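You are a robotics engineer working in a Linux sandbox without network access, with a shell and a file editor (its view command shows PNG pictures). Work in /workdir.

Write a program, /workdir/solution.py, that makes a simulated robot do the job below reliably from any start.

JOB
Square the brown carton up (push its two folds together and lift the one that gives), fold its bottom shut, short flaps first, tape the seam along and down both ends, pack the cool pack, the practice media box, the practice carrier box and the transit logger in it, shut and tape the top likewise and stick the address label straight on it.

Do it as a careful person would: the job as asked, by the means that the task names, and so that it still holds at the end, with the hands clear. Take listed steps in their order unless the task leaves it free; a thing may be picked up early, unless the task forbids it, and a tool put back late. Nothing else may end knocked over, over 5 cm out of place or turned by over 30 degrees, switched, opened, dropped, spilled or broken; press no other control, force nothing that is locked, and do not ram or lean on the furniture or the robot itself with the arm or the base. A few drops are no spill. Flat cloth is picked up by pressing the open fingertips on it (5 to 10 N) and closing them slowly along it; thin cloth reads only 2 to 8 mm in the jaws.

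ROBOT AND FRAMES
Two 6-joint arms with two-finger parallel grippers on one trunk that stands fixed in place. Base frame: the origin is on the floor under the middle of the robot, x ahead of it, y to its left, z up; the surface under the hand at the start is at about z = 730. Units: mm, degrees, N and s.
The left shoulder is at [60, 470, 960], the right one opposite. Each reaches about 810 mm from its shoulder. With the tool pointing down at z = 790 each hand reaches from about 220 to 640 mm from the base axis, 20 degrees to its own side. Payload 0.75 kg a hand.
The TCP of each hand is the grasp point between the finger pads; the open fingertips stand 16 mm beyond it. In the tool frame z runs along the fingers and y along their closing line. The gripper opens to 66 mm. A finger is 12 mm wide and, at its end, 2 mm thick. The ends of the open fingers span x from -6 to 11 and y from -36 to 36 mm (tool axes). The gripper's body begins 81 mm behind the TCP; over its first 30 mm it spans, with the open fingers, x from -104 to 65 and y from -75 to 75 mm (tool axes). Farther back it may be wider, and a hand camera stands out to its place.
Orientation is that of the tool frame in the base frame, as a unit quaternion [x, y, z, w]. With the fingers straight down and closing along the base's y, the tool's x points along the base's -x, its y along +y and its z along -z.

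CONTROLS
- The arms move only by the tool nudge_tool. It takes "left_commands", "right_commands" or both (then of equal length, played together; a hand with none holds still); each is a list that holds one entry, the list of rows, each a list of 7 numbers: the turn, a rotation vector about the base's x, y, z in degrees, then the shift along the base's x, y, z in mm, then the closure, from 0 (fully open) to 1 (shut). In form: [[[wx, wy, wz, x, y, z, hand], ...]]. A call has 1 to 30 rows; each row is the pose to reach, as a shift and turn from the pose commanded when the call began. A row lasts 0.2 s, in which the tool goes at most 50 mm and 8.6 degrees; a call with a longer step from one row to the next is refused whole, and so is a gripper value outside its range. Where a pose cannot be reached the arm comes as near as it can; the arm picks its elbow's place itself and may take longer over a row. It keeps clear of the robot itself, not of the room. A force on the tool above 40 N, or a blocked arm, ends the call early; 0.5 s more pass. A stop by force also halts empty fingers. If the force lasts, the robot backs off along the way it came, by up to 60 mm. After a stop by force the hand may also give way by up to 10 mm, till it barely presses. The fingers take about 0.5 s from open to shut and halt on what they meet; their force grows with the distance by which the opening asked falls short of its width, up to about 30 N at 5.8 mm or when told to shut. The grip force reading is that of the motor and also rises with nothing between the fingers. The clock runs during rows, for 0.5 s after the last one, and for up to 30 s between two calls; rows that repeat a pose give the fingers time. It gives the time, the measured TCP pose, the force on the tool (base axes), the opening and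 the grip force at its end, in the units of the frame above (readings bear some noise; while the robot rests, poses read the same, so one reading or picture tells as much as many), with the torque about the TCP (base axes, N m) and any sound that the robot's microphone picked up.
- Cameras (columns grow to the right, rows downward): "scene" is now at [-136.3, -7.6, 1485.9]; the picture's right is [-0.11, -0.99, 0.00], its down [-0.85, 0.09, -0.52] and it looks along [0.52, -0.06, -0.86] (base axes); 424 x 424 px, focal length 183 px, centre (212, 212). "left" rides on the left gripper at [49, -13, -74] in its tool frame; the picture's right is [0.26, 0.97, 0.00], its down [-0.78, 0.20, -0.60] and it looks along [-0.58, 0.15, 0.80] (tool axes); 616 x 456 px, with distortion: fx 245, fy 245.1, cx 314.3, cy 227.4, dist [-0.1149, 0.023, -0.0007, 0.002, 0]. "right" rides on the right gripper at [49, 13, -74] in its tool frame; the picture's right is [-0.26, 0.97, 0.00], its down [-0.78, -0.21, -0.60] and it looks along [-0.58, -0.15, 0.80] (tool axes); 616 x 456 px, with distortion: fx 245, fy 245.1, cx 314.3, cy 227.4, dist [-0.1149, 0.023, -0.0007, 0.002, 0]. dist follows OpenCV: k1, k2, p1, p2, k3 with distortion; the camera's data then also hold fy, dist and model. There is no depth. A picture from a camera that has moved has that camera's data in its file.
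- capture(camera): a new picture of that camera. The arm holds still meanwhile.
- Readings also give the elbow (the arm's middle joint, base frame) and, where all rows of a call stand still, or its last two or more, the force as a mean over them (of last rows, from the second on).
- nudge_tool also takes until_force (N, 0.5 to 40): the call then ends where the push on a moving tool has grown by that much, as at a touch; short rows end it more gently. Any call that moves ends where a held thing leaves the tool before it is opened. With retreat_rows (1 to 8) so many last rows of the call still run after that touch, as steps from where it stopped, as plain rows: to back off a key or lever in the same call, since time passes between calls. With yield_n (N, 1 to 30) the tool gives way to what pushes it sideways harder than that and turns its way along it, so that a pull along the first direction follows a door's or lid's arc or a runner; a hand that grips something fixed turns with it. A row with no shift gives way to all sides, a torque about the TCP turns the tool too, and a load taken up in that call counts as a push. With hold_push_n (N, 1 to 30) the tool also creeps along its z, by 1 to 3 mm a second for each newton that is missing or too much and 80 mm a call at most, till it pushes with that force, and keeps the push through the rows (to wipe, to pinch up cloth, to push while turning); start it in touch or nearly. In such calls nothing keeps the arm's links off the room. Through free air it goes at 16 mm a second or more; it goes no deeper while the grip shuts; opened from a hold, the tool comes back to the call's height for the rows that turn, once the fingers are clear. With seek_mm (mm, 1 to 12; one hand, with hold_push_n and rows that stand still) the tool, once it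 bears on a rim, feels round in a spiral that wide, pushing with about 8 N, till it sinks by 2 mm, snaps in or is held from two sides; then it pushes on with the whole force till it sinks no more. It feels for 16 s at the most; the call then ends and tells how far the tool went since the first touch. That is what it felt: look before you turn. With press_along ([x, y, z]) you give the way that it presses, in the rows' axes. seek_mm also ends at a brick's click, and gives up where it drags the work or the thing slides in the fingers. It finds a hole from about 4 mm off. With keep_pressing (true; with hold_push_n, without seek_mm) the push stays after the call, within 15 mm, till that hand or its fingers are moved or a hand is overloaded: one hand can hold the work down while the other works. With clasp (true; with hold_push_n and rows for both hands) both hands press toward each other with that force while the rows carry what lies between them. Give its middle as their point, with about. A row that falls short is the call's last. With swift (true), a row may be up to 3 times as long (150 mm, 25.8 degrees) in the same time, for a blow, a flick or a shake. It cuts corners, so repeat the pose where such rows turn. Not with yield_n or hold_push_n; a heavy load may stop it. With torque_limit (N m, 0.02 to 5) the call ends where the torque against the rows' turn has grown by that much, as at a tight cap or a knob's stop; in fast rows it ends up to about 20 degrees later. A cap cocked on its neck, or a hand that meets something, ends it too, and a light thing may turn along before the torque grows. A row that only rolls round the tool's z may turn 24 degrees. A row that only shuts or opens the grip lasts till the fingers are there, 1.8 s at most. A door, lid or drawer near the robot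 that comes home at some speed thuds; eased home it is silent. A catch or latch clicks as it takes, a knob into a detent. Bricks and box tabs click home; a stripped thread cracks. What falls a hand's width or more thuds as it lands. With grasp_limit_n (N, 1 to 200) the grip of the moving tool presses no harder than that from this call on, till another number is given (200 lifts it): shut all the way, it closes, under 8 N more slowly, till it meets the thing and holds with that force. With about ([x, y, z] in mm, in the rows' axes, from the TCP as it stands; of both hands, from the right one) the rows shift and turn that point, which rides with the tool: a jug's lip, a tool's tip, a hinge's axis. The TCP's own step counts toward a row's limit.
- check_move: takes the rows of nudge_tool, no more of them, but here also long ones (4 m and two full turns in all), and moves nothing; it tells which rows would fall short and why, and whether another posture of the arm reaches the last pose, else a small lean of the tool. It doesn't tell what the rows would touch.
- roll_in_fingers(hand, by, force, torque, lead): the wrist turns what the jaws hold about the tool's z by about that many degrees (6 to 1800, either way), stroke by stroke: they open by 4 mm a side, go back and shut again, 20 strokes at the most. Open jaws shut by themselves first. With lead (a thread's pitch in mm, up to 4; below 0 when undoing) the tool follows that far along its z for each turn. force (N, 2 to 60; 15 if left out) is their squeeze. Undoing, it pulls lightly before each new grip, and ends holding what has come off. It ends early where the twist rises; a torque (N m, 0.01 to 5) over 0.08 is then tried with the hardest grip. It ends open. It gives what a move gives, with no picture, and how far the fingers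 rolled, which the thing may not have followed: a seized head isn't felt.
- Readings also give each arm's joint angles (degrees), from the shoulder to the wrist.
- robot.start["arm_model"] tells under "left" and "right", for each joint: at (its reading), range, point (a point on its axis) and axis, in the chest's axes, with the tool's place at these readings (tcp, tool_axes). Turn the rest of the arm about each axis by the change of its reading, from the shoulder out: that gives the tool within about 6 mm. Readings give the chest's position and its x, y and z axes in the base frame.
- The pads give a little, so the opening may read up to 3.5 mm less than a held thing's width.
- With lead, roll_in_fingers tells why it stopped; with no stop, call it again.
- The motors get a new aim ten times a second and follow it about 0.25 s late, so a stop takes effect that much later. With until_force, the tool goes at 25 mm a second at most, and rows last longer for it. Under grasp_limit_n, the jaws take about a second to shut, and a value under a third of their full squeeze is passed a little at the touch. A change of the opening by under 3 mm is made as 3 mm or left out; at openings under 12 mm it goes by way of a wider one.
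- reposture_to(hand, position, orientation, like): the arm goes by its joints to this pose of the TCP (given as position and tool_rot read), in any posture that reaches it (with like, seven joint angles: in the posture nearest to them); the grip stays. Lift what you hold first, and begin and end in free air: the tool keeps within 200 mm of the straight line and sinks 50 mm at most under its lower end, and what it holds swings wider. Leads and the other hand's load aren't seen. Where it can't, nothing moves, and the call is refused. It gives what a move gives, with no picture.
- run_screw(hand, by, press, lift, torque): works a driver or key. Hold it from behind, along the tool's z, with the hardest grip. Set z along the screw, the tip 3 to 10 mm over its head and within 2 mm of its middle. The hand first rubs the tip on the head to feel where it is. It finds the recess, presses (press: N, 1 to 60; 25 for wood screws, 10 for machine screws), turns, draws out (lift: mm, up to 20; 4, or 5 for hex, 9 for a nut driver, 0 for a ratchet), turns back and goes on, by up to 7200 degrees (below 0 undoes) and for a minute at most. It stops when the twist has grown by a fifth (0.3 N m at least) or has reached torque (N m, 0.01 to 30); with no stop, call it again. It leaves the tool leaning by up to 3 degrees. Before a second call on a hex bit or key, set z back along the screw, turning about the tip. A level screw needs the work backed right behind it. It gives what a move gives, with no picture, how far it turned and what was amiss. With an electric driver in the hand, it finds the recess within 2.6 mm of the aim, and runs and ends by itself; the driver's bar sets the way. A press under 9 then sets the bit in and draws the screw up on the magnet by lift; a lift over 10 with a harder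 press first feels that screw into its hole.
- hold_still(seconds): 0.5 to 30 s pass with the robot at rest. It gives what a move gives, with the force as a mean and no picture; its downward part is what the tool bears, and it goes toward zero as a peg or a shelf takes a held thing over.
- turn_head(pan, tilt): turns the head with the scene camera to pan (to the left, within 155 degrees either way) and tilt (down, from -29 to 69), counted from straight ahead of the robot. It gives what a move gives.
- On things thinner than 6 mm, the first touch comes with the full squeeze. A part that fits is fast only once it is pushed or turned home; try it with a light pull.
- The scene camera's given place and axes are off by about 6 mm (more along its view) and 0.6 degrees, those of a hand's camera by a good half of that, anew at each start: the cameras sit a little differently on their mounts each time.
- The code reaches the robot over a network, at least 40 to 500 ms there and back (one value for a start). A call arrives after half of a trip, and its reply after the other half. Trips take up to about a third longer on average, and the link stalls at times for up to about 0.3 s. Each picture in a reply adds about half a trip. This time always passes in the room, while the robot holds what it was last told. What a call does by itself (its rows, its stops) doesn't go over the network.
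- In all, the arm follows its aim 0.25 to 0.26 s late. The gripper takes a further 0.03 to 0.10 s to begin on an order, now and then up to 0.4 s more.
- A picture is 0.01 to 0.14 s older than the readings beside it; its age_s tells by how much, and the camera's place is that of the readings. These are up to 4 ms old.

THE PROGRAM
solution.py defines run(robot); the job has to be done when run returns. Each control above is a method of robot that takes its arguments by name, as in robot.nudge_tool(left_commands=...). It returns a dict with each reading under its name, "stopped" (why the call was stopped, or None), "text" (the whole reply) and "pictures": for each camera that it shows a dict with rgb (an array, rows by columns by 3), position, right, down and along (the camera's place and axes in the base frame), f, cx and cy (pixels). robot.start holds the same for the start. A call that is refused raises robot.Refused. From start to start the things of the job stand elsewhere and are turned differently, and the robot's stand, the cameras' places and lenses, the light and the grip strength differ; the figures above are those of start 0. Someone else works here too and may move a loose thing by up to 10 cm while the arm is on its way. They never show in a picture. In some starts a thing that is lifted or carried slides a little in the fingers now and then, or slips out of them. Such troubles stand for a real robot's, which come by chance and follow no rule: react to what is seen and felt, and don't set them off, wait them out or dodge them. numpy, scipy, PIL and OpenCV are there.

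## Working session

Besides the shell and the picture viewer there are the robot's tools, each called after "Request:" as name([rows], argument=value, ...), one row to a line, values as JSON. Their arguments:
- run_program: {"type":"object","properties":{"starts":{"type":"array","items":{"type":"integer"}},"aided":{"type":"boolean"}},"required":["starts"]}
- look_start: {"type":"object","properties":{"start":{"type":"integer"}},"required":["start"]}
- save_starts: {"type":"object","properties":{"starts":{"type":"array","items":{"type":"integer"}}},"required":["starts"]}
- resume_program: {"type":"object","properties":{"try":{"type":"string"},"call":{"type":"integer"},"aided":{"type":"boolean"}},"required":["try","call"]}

Start 0 reads:
clock: 0.0
left_position: [369.9, 255.3, 1002.1]
left_tool_rot: [0.001, 1.0, 0.003, -0.005]
left_ft_force: [-0.2, 0.3, -0.2]
left_moment: [0.0, -0.01, -0.05]
left_finger_gap: 65.9
left_grip_force: 0.0
left_joint angles: [34.7, 4.8, 0.0, 95.2, 0.0, 80.8, 34.5]
left_elbow: [129.0, 422.1, 1254.0]
right_position: [286.7, -30.1, 1058.6]
right_tool_rot: [-0.002, 1.0, -0.008, -0.004]
right_ft_force: [-0.3, -0.1, -0.1]
right_moment: [0.0, 0.01, -0.01]
right_finger_gap: 65.9
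right_grip_force: 0.0
right_joint angles: [62.7, 31.6, 0.0, 44.2, 0.0, 105.3, 62.5]
right_elbow: [155.0, -285.0, 1183.9]
chest position: [0.1, -0.0, 960.1]
chest axes: [[1.0, 0.0, 0.0], [0.0, 1.0, 0.0], [0.0, 0.0, 1.0]]
head pan, tilt: [-6.2, 58.8]
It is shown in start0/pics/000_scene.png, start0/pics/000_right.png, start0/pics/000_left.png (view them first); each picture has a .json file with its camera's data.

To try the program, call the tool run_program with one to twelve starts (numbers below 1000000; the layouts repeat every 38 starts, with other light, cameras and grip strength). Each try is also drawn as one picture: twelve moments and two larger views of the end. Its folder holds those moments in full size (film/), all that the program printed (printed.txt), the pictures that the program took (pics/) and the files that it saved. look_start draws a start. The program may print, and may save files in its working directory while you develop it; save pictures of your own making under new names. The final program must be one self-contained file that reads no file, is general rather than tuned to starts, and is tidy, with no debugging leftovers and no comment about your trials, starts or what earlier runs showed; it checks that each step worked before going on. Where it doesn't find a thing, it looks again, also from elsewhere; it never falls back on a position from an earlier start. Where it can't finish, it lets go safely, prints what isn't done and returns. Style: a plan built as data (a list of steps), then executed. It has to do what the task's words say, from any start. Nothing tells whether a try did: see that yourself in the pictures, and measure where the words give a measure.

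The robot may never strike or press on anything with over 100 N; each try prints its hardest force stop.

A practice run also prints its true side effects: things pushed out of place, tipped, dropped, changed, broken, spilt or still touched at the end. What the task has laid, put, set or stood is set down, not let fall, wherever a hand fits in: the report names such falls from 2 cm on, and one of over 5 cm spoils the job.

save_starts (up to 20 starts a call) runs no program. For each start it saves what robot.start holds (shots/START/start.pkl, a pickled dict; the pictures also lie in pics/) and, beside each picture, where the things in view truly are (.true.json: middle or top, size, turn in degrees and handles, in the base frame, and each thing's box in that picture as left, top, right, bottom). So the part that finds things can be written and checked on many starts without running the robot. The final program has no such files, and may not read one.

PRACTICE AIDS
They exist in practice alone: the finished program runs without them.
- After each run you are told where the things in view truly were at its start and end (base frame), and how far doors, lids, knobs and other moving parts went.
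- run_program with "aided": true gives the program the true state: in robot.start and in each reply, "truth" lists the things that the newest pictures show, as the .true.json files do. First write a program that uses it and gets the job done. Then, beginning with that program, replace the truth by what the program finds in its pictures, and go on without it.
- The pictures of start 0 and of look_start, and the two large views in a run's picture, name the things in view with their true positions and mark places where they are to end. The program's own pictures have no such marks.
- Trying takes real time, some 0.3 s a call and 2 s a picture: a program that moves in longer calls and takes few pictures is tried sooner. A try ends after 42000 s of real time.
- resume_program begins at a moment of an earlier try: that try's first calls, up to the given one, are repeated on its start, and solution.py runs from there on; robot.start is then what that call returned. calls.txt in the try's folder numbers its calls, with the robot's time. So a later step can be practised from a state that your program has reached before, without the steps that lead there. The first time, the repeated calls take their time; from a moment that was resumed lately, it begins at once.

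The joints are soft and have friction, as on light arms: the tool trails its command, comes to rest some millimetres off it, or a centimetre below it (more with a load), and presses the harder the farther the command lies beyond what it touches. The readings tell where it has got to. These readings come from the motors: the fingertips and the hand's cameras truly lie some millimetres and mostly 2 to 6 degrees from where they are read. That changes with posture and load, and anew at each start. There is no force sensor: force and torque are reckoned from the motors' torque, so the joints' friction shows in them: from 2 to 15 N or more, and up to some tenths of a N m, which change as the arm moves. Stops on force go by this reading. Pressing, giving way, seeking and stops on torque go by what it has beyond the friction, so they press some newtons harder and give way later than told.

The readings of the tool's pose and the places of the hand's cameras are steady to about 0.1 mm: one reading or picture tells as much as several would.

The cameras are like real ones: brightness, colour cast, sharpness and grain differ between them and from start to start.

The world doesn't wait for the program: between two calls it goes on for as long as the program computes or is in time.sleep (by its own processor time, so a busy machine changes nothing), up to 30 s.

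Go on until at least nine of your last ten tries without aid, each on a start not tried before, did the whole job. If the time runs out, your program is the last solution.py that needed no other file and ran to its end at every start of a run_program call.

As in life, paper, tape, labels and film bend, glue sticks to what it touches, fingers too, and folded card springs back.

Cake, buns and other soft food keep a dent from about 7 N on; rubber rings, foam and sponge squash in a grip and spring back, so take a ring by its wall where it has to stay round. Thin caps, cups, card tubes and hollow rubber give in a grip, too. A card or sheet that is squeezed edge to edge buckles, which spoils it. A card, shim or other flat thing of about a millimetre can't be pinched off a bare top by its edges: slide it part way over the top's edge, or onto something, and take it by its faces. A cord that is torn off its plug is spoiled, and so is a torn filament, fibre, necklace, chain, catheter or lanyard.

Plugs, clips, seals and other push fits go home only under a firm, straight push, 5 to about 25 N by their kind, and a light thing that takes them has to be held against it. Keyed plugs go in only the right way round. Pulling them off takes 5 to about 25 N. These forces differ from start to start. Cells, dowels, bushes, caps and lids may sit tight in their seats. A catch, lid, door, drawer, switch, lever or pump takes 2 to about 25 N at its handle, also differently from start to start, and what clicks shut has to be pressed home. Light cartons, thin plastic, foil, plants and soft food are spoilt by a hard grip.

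```bash
cd /workdir; ls -laR . | head -50; nproc; free -g; python3 -V; cat start0/pics/*.json
```

```text
.:
total 16
drwxr-xr-x  4 agent agent 4096 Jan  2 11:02 .
drwxr-xr-x 22 root  root  4096 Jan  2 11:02 ..
drwxr-xr-x  2 agent agent 4096 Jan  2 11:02 pics
drwxr-xr-x  3 agent agent 4096 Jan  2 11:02 start0

./pics:
total 8
drwxr-xr-x 2 agent agent 4096 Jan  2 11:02 .
drwxr-xr-x 4 agent agent 4096 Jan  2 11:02 ..

./start0:
total 12
drwxr-xr-x 3 agent agent 4096 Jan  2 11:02 .
drwxr-xr-x 4 agent agent 4096 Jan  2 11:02 ..
drwxr-xr-x 2 agent agent 4096 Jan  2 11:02 pics

./start0/pics:
total 1092
drwxr-xr-x 2 agent agent   4096 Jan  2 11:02 .
drwxr-xr-x 3 agent agent   4096 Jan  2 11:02 ..
-rw-r--r-- 1 agent agent    272 Jan  1  1970 000_left.json
-rw-r--r-- 1 agent agent 434144 Jan  1  1970 000_left.png
-rw-r--r-- 1 agent agent    274 Jan  1  1970 000_right.json
-rw-r--r-- 1 agent agent 349244 Jan  1  1970 000_right.png
-rw-r--r-- 1 agent agent    195 Jan  1  1970 000_scene.json
-rw-r--r-- 1 agent agent 309770 Jan  1  1970 000_scene.png
2
               total        used        free      shared  buff/cache   available
Mem:               3           0           3           0           0           3
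Swap:              0           0           0
Python 3.13.15
{"position": [322.3, 241.7, 1076.3], "right": [-0.2532, 0.9674, 0.011], "down": [0.7825, 0.1981, 0.5904], "along": [0.5689, 0.1581, -0.8071], "f": 245.0, "cx": 314.3, "cy": 227.4, "fy": 245.1, "dist": [-0.1149, 0.023, -0.0007, 0.002, 0], "model": "radial", "age_s": 0.025}{"position": [239.1, -15.5, 1132.0], "right": [0.2527, 0.9674, -0.0165], "down": [0.7813, -0.194, 0.5932], "along": [0.5707, -0.1629, -0.8049], "f": 245.0, "cx": 314.3, "cy": 227.4, "fy": 245.1, "dist": [-0.1149, 0.023, -0.0007, 0.002, 0], "model": "radial", "age_s": 0.041}{"position": [-136.3, -7.6, 1485.9], "right": [-0.1072, -0.9942, 0.0], "down": [-0.8505, 0.0917, -0.518], "along": [0.515, -0.0555, -0.8554], "f": 182.6, "cx": 212.0, "cy": 212.0, "age_s": 0.022}
```

View /workdir/start0/pics/000_scene.png

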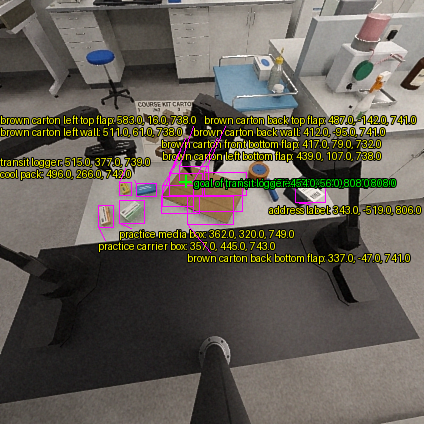

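View /workdir/start0/pics/000_right.png

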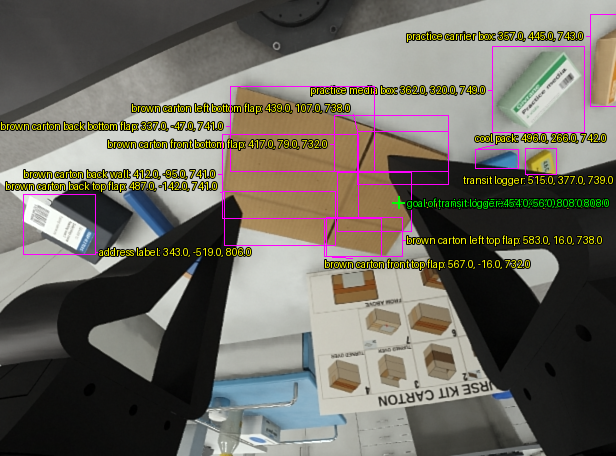

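View /workdir/start0/pics/000_left.png

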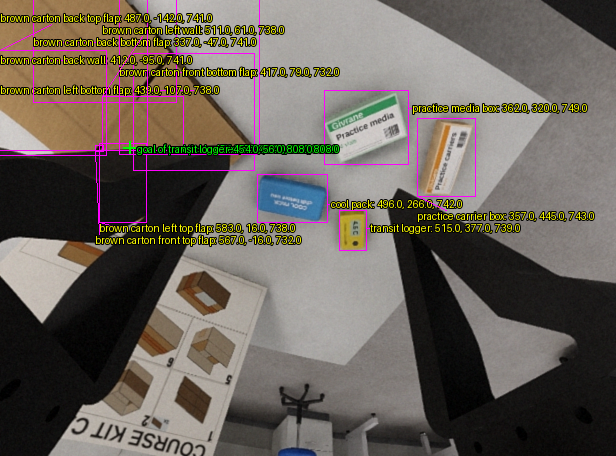

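Request:
save_starts(starts=[0,1,2,3,4,5,6,7,8,9,10,11,12,13,14,15,16,17,18,19])

```text
shots/0: start.pkl, pics/000_scene.true.json, pics/000_right.true.json, pics/000_left.true.json
shots/1: start.pkl, pics/000_scene.true.json, pics/000_right.true.json, pics/000_left.true.json
shots/2: start.pkl, pics/000_scene.true.json, pics/000_right.true.json, pics/000_left.true.json
shots/3: start.pkl, pics/000_scene.true.json, pics/000_right.true.json, pics/000_left.true.json
shots/4: start.pkl, pics/000_scene.true.json, pics/000_right.true.json, pics/000_left.true.json
shots/5: start.pkl, pics/000_scene.true.json, pics/000_right.true.json, pics/000_left.true.json
shots/6: start.pkl, pics/000_scene.true.json, pics/000_right.true.json, pics/000_left.true.json
shots/7: start.pkl, pics/000_scene.true.json, pics/000_right.true.json, pics/000_left.true.json
shots/8: start.pkl, pics/000_scene.true.json, pics/000_right.true.json, pics/000_left.true.json
shots/9: start.pkl, pics/000_scene.true.json, pics/000_right.true.json, pics/000_left.true.json
shots/10: start.pkl, pics/000_scene.true.json, pics/000_right.true.json, pics/000_left.true.json
shots/11: start.pkl, pics/000_scene.true.json, pics/000_right.true.json, pics/000_left.true.json
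shots/12: start.pkl, pics/000_scene.true.json, pics/000_right.true.json, pics/000_left.true.json
shots/13: start.pkl, pics/000_scene.true.json, pics/000_right.true.json, pics/000_left.true.json
shots/14: start.pkl, pics/000_scene.true.json, pics/000_right.true.json, pics/000_left.true.json
shots/15: start.pkl, pics/000_scene.true.json, pics/000_right.true.json, pics/000_left.true.json
shots/16: start.pkl, pics/000_scene.true.json, pics/000_right.true.json, pics/000_left.true.json
shots/17: start.pkl, pics/000_scene.true.json, pics/000_right.true.json, pics/000_left.true.json
shots/18: start.pkl, pics/000_scene.true.json, pics/000_right.true.json, pics/000_left.true.json
shots/19: start.pkl, pics/000_scene.true.json, pics/000_right.true.json, pics/000_left.true.json
```

Request:
look_start(start=1)

```text
clock: 0.0
left_position: [309.7, 170.2, 1061.9]
left_tool_rot: [0.001, 1.0, 0.006, -0.005]
left_ft_force: [0.1, -0.3, 0.3]
left_moment: [0.06, -0.01, 0.01]
left_finger_gap: 66.1
left_grip_force: 0.1
left_joint angles: [50.2, 6.6, 0.0, 81.4, 0.1, 92.9, 50.0]
left_elbow: [120.1, 398.2, 1251.0]
right_position: [283.3, -49.1, 938.4]
right_tool_rot: [-0.003, 1.0, -0.008, -0.003]
right_ft_force: [0.9, -0.4, -0.1]
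right_moment: [-0.03, -0.02, -0.01]
right_finger_gap: 66.1
right_grip_force: 0.0
right_joint angles: [62.1, 26.4, 0.0, 76.0, 0.0, 78.6, 61.8]
right_elbow: [147.0, -305.2, 1201.9]
chest position: [0.1, -0.0, 960.1]
chest axes: [[1.0, 0.0, 0.0], [0.0, 1.0, 0.0], [0.0, 0.0, 1.0]]
head pan, tilt: [-3.9, 55.2]
pictures: runs/002_start1/pics/000_scene.png, runs/002_start1/pics/000_right.png, runs/002_start1/pics/000_left.png
```

```bash
cd /workdir; ls . shots/0 shots/0/pics runs/*; cat shots/0/pics/000_scene.true.json; echo; cat shots/0/pics/000_right.true.json; echo; python3 -c "
import pickle
d=pickle.load(open('shots/0/start.pkl','rb'))
for k,v in d.items():
    if k=='pictures':
        for c,p in v.items(): print(c,{a:(b if a!='rgb' else b.shape) for a,b in p.items()})
    else: print(k,repr(v))
"
```

```text
.:
pics
runs
shots
start0

runs/002_start1:
pics

shots/0:
pics
start.pkl

shots/0/pics:
000_left.json
000_left.png
000_left.true.json
000_right.json
000_right.png
000_right.true.json
000_scene.json
000_scene.png
000_scene.true.json
{"time_s": 0.0, "things": [{"name": "cool pack", "centre": [496.0, 266.0, 742.0], "size": [100.0, 54.0, 24.0], "yaw": -81.0, "tilt": 0, "foot_top_z": [730.0, 754.0], "box": [136, 183, 156, 196]}, {"name": "brown carton inside", "top": [454.0, 56.0, 808.0], "size": [208.0, 138.0], "yaw": -122.0}, {"name": "practice media box", "centre": [362.0, 320.0, 749.0], "size": [90.0, 54.0, 38.0], "yaw": 135.0, "tilt": 0, "foot_top_z": [730.0, 768.0], "box": [119, 200, 144, 223]}, {"name": "practice carrier box", "centre": [357.0, 445.0, 743.0], "size": [100.0, 40.0, 26.0], "yaw": -161.0, "tilt": 0, "foot_top_z": [730.0, 756.0], "box": [98, 205, 113, 227]}, {"name": "transit logger", "centre": [515.0, 377.0, 739.0], "size": [68.0, 40.0, 18.0], "yaw":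 26.0, "tilt": 0, "foot_top_z": [730.0, 748.0], "box": [119, 182, 131, 195]}, {"name": "address label", "centre": [343.0, -519.0, 806.0], "size": [76.0, 114.0, 0.0], "yaw": -62.0, "tilt": 0, "foot_top_z": [805.0, 806.0], "box": [295, 179, 325, 202]}, {"name": "brown carton left bottom flap", "centre": [439.0, 107.0, 738.0], "handles": [[401.0, 103.0, 739.0]], "moves": "turns", "axis": [-0.54, -0.84, 0.03], "pivot": [471.0, 86.0, 738.0], "now": 0.0, "shut_open": [90.0, 0.0], "box": [162, 185, 193, 206]}, {"name": "brown carton back bottom flap", "centre": [337.0, -47.0, 741.0], "handles": [[292.0, -61.0, 741.0]], "moves": "turns", "axis": [-0.54, -0.84, 0.0], "pivot": [369.0, -68.0, 741.0], "now": 0.0, "shut_open": [90.0, 0.0], "box": [187, 196, 233, 224]}, {"name": "brown carton front bottom flap", "centre": [417.0, 79.0, 732.0], "handles": [[411.0, 125.0, 732.0]], "moves": "turns", "axis": [0.54, 0.84, 0.0], "pivot": [449.0, 59.0, 732.0], "now": 0.0, "shut_open": [90.0, 0.0], "box": [161, 196, 199, 213]}, {"name": "brown carton back wall", "centre": [412.0, -95.0, 741.0], "moves": "turns", "axis": [-0.84, 0.54, 0.0], "pivot": [353.0, -188.0, 739.0], "now": 178.0, "shut_open": [90.0, 0.0], "box": [193, 181, 242, 211]}, {"name": "brown carton left wall", "centre": [511.0, 61.0, 738.0], "moves": "turns", "axis": [-0.84, 0.54, 0.0], "pivot": [471.0, -2.0, 739.0], "now": 2.0, "shut_open": [90.0, 0.0], "box": [169, 173, 202, 195]}, {"name": "brown carton back top flap", "centre": [487.0, -142.0, 741.0], "handles": [[512.0, -158.0, 741.0]], "moves": "turns", "axis": [0.54, 0.84, 0.0], "pivot": [454.0, -122.0, 741.0], "now": 0.0, "shut_open": [90.0, 0.0], "box": [204, 172, 246, 195]}, {"name": "brown carton left top flap", "centre": [583.0, 16.0, 738.0], "handles": [[608.0, 0.0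, 738.0]], "moves": "turns", "axis": [0.54, 0.84, -0.03], "pivot": [550.0, 36.0, 738.0], "now": 0.0, "shut_open": [90.0, 0.0], "box": [179, 166, 208, 181]}, {"name": "brown carton front top flap", "centre": [567.0, -16.0, 732.0], "handles": [[592.0, -32.0, 732.0]], "moves": "turns", "axis": [-0.54, -0.84, 0.0], "pivot": [535.0, 5.0, 732.0], "now": 0.0, "shut_open": [90.0, 0.0]}]}
{"time_s": 0.0, "things": [{"name": "cool pack", "centre": [496.0, 266.0, 742.0], "size": [100.0, 54.0, 24.0], "yaw": -81.0, "tilt": 0, "foot_top_z": [730.0, 754.0], "box": [475, 149, 518, 168]}, {"name": "brown carton inside", "top": [454.0, 56.0, 808.0], "size": [208.0, 138.0], "yaw": -122.0}, {"name": "practice media box", "centre": [362.0, 320.0, 749.0], "size": [90.0, 54.0, 38.0], "yaw": 135.0, "tilt": 0, "foot_top_z": [730.0, 768.0], "box": [492, 46, 584, 132]}, {"name": "practice carrier box", "centre": [357.0, 445.0, 743.0], "size": [100.0, 40.0, 26.0], "yaw": -161.0, "tilt": 0, "foot_top_z": [730.0, 756.0], "box": [590, 14, 643, 106]}, {"name": "transit logger", "centre": [515.0, 377.0, 739.0], "size": [68.0, 40.0, 18.0], "yaw": 26.0, "tilt": 0, "foot_top_z": [730.0, 748.0], "box": [525, 148, 556, 174]}, {"name": "address label", "centre": [343.0, -519.0, 806.0], "size": [76.0, 114.0, 0.0], "yaw": -62.0, "tilt": 0, "foot_top_z": [805.0, 806.0], "box": [23, 194, 95, 254]}, {"name": "brown carton left bottom flap", "centre": [439.0, 107.0, 738.0], "handles": [[401.0, 103.0, 739.0]], "moves": "turns", "axis": [-0.54, -0.84, 0.03], "pivot": [471.0, 86.0, 738.0], "now": 0.0, "shut_open": [90.0, 0.0], "box": [357, 131, 448, 184]}, {"name": "brown carton back bottom flap", "centre": [337.0, -47.0, 741.0], "handles": [[292.0, -61.0, 741.0]], "moves": "turns", "axis": [-0.54, -0.84, 0.0], "pivot":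 [369.0, -68.0, 741.0], "now": 0.0, "shut_open": [90.0, 0.0], "box": [230, 86, 374, 171]}, {"name": "brown carton front bottom flap", "centre": [417.0, 79.0, 732.0], "handles": [[411.0, 125.0, 732.0]], "moves": "turns", "axis": [0.54, 0.84, 0.0], "pivot": [449.0, 59.0, 732.0], "now": 0.0, "shut_open": [90.0, 0.0], "box": [334, 115, 448, 171]}, {"name": "brown carton back wall", "centre": [412.0, -95.0, 741.0], "moves": "turns", "axis": [-0.84, 0.54, 0.0], "pivot": [353.0, -188.0, 739.0], "now": 178.0, "shut_open": [90.0, 0.0], "box": [222, 134, 358, 218]}, {"name": "brown carton left wall", "centre": [511.0, 61.0, 738.0], "moves": "turns", "axis": [-0.84, 0.54, 0.0], "pivot": [471.0, -2.0, 739.0], "now": 2.0, "shut_open": [90.0, 0.0], "box": [337, 172, 411, 231]}, {"name": "brown carton back top flap", "centre": [487.0, -142.0, 741.0], "handles": [[512.0, -158.0, 741.0]], "moves": "turns", "axis": [0.54, 0.84, 0.0], "pivot": [454.0, -122.0, 741.0], "now": 0.0, "shut_open": [90.0, 0.0], "box": [224, 191, 335, 245]}, {"name": "brown carton left top flap", "centre": [583.0, 16.0, 738.0], "handles": [[608.0, 0.0, 738.0]], "moves": "turns", "axis": [0.54, 0.84, -0.03], "pivot": [550.0, 36.0, 738.0], "now": 0.0, "shut_open": [90.0, 0.0], "box": [326, 217, 402, 256]}, {"name": "brown carton front top flap", "centre": [567.0, -16.0, 732.0], "handles": [[592.0, -32.0, 732.0]], "moves": "turns", "axis": [-0.54, -0.84, 0.0], "pivot": [535.0, 5.0, 732.0], "now": 0.0, "shut_open": [90.0, 0.0], "box": [324, 218, 381, 256]}]}
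stopped None
text 'clock: 0.0\nleft_position: [369.9, 255.3, 1002.1]\nleft_tool_rot: [0.001, 1.0, 0.003, -0.005]\nleft_ft_force: [-0.2, 0.3, -0.2]\nleft_moment: [0.0, -0.01, -0.05]\nleft_finger_gap: 65.9\nleft_grip_force: 0.0\nleft_joint angles: [34.7, 4.8, 0.0, 95.2, 0.0, 80.8, 34.5]\nleft_elbow: [129.0, 422.1, 1254.0]\nright_position: [286.7, -30.1, 1058.6]\nright_tool_rot: [-0.002, 1.0, -0.008, -0.004]\nright_ft_force: [-0.3, -0.1, -0.1]\nright_moment: [0.0, 0.01, -0.01]\nright_finger_gap: 65.9\nright_grip_force: 0.0\nright_joint angles: [62.7, 31.6, 0.0, 44.2, 0.0, 105.3, 62.5]\nright_elbow: [155.0, -285.0, 1183.9]\nchest position: [0.1, -0.0, 960.1]\nchest axes: [[1.0, 0.0, 0.0], [0.0, 1.0, 0.0], [0.0, 0.0, 1.0]]\nhead pan, tilt: [-6.2, 58.8]'
clock 0.0
left_position [369.9, 255.3, 1002.1]
left_tool_rot [0.001, 1.0, 0.003, -0.005]
left_ft_force [-0.2, 0.3, -0.2]
left_moment [0.0, -0.01, -0.05]
left_finger_gap 65.9
left_grip_force 0.0
left_joint angles [34.7, 4.8, 0.0, 95.2, 0.0, 80.8, 34.5]
left_elbow [129.0, 422.1, 1254.0]
right_position [286.7, -30.1, 1058.6]
right_tool_rot [-0.002, 1.0, -0.008, -0.004]
right_ft_force [-0.3, -0.1, -0.1]
right_moment [0.0, 0.01, -0.01]
right_finger_gap 65.9
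right_grip_force 0.0
right_joint angles [62.7, 31.6, 0.0, 44.2, 0.0, 105.3, 62.5]
right_elbow [155.0, -285.0, 1183.9]
chest position [0.1, -0.0, 960.1]
chest axes [[1.0, 0.0, 0.0], [0.0, 1.0, 0.0], [0.0, 0.0, 1.0]]
head pan, tilt [-6.2, 58.8]
scene {'position': array([-136.3,   -7.6, 1485.9]), 'right': array([-0.1072, -0.9942,  0.    ]), 'down': array([-0.8505,  0.0917, -0.518 ]), 'along': array([ 0.515 , -0.0555, -0.8554]), 'f': 182.6, 'cx': 212.0, 'cy': 212.0, 'age_s': 0.022, 'rgb': (424, 424, 3)}
right {'position': array([ 239.1,  -15.5, 1132. ]), 'right': array([ 0.2527,  0.9674, -0.0165]), 'down': array([ 0.7813, -0.194 ,  0.5932]), 'along': array([ 0.5707, -0.1629, -0.8049]), 'f': 245.0, 'cx': 314.3, 'cy': 227.4, 'fy': 245.1, 'dist': array([-0.1149,  0.023 , -0.0007,  0.002 ,  0.    ]), 'model': 'radial', 'age_s': 0.041, 'rgb': (456, 616, 3)}
left {'position': array([ 322.3,  241.7, 1076.3]), 'right': array([-0.2532,  0.9674,  0.011 ]), 'down': array([0.7825, 0.1981, 0.5904]), 'along': array([ 0.5689,  0.1581, -0.8071]), 'f': 245.0, 'cx': 314.3, 'cy': 227.4, 'fy': 245.1, 'dist': array([-0.1149,  0.023 , -0.0007,  0.002 ,  0.    ]), 'model': 'radial', 'age_s': 0.025, 'rgb': (456, 616, 3)}
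arm_model {'left': {'at': [34.69, 4.78, 0.0, 95.24, 0.01, 80.76, 34.49], 'range': [[-175.0, 175.0], [-104.0, 70.0], [0.0, 0.0], [2.0, 178.0], [-175.0, 175.0], [-105.0, 126.0], [-175.0, 175.0]], 'point': [[60.0, 470.0, -48.1], [60.0, 470.0, 0.0], [60.0, 470.0, 0.0], [129.4, 422.0, 294.0], [291.3, 309.9, 259.2], [372.3, 253.9, 241.8], [371.1, 254.7, 137.1]], 'axis': [[0.0, 0.0, -1.0], [0.5691, 0.8223, 0.0], [0.0, 0.0, 0.0], [0.5691, 0.8223, 0.0], [-0.8097, 0.5604, 0.174], [0.5691, 0.8223, -0.0002], [0.0113, -0.0076, 0.9999]], 'slides': [False, False, False, False, False, False, False], 'tcp': [370.1, 255.4, 42.1], 'tool_axes': [[-0.9999, 0.0026, 0.0105], [0.0026, 1.0, 0.0076], [-0.0105, 0.0076, -0.9999]]}, 'right': {'at': [62.71, 31.56, 0.0, 44.2, 0.04, 105.29, 62.48], 'range': [[-175.0, 175.0], [-104.0, 70.0], [0.0, 0.0], [2.0, 178.0], [-175.0, 175.0], [-105.0, 126.0], [-175.0, 175.0]], 'point': [[60.0, -470.0, -48.0], [60.0, -470.0, 0.0], [60.0, -470.0, 0.0], [155.3, -285.4, 224.5], [244.1, -113.1, 273.7], [288.6, -27.0, 298.3], [287.6, -28.6, 193.5]], 'axis': [[0.0, 0.0, 1.0], [-0.8887, 0.4585, 0.0], [0.0, 0.0, 0.0], [-0.8887, 0.4585, 0.0], [0.4444, 0.8614, 0.246], [-0.8888, 0.4584, 0.0007], [-0.009, -0.0159, -0.9998]], 'slides': [False, False, False, False, False, False, False], 'tcp': [286.9, -30.1, 98.5], 'tool_axes': [[-1.0, -0.0033, 0.0083], [-0.0034, 0.9999, -0.0159], [-0.0082, -0.0159, -0.9998]]}}
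```

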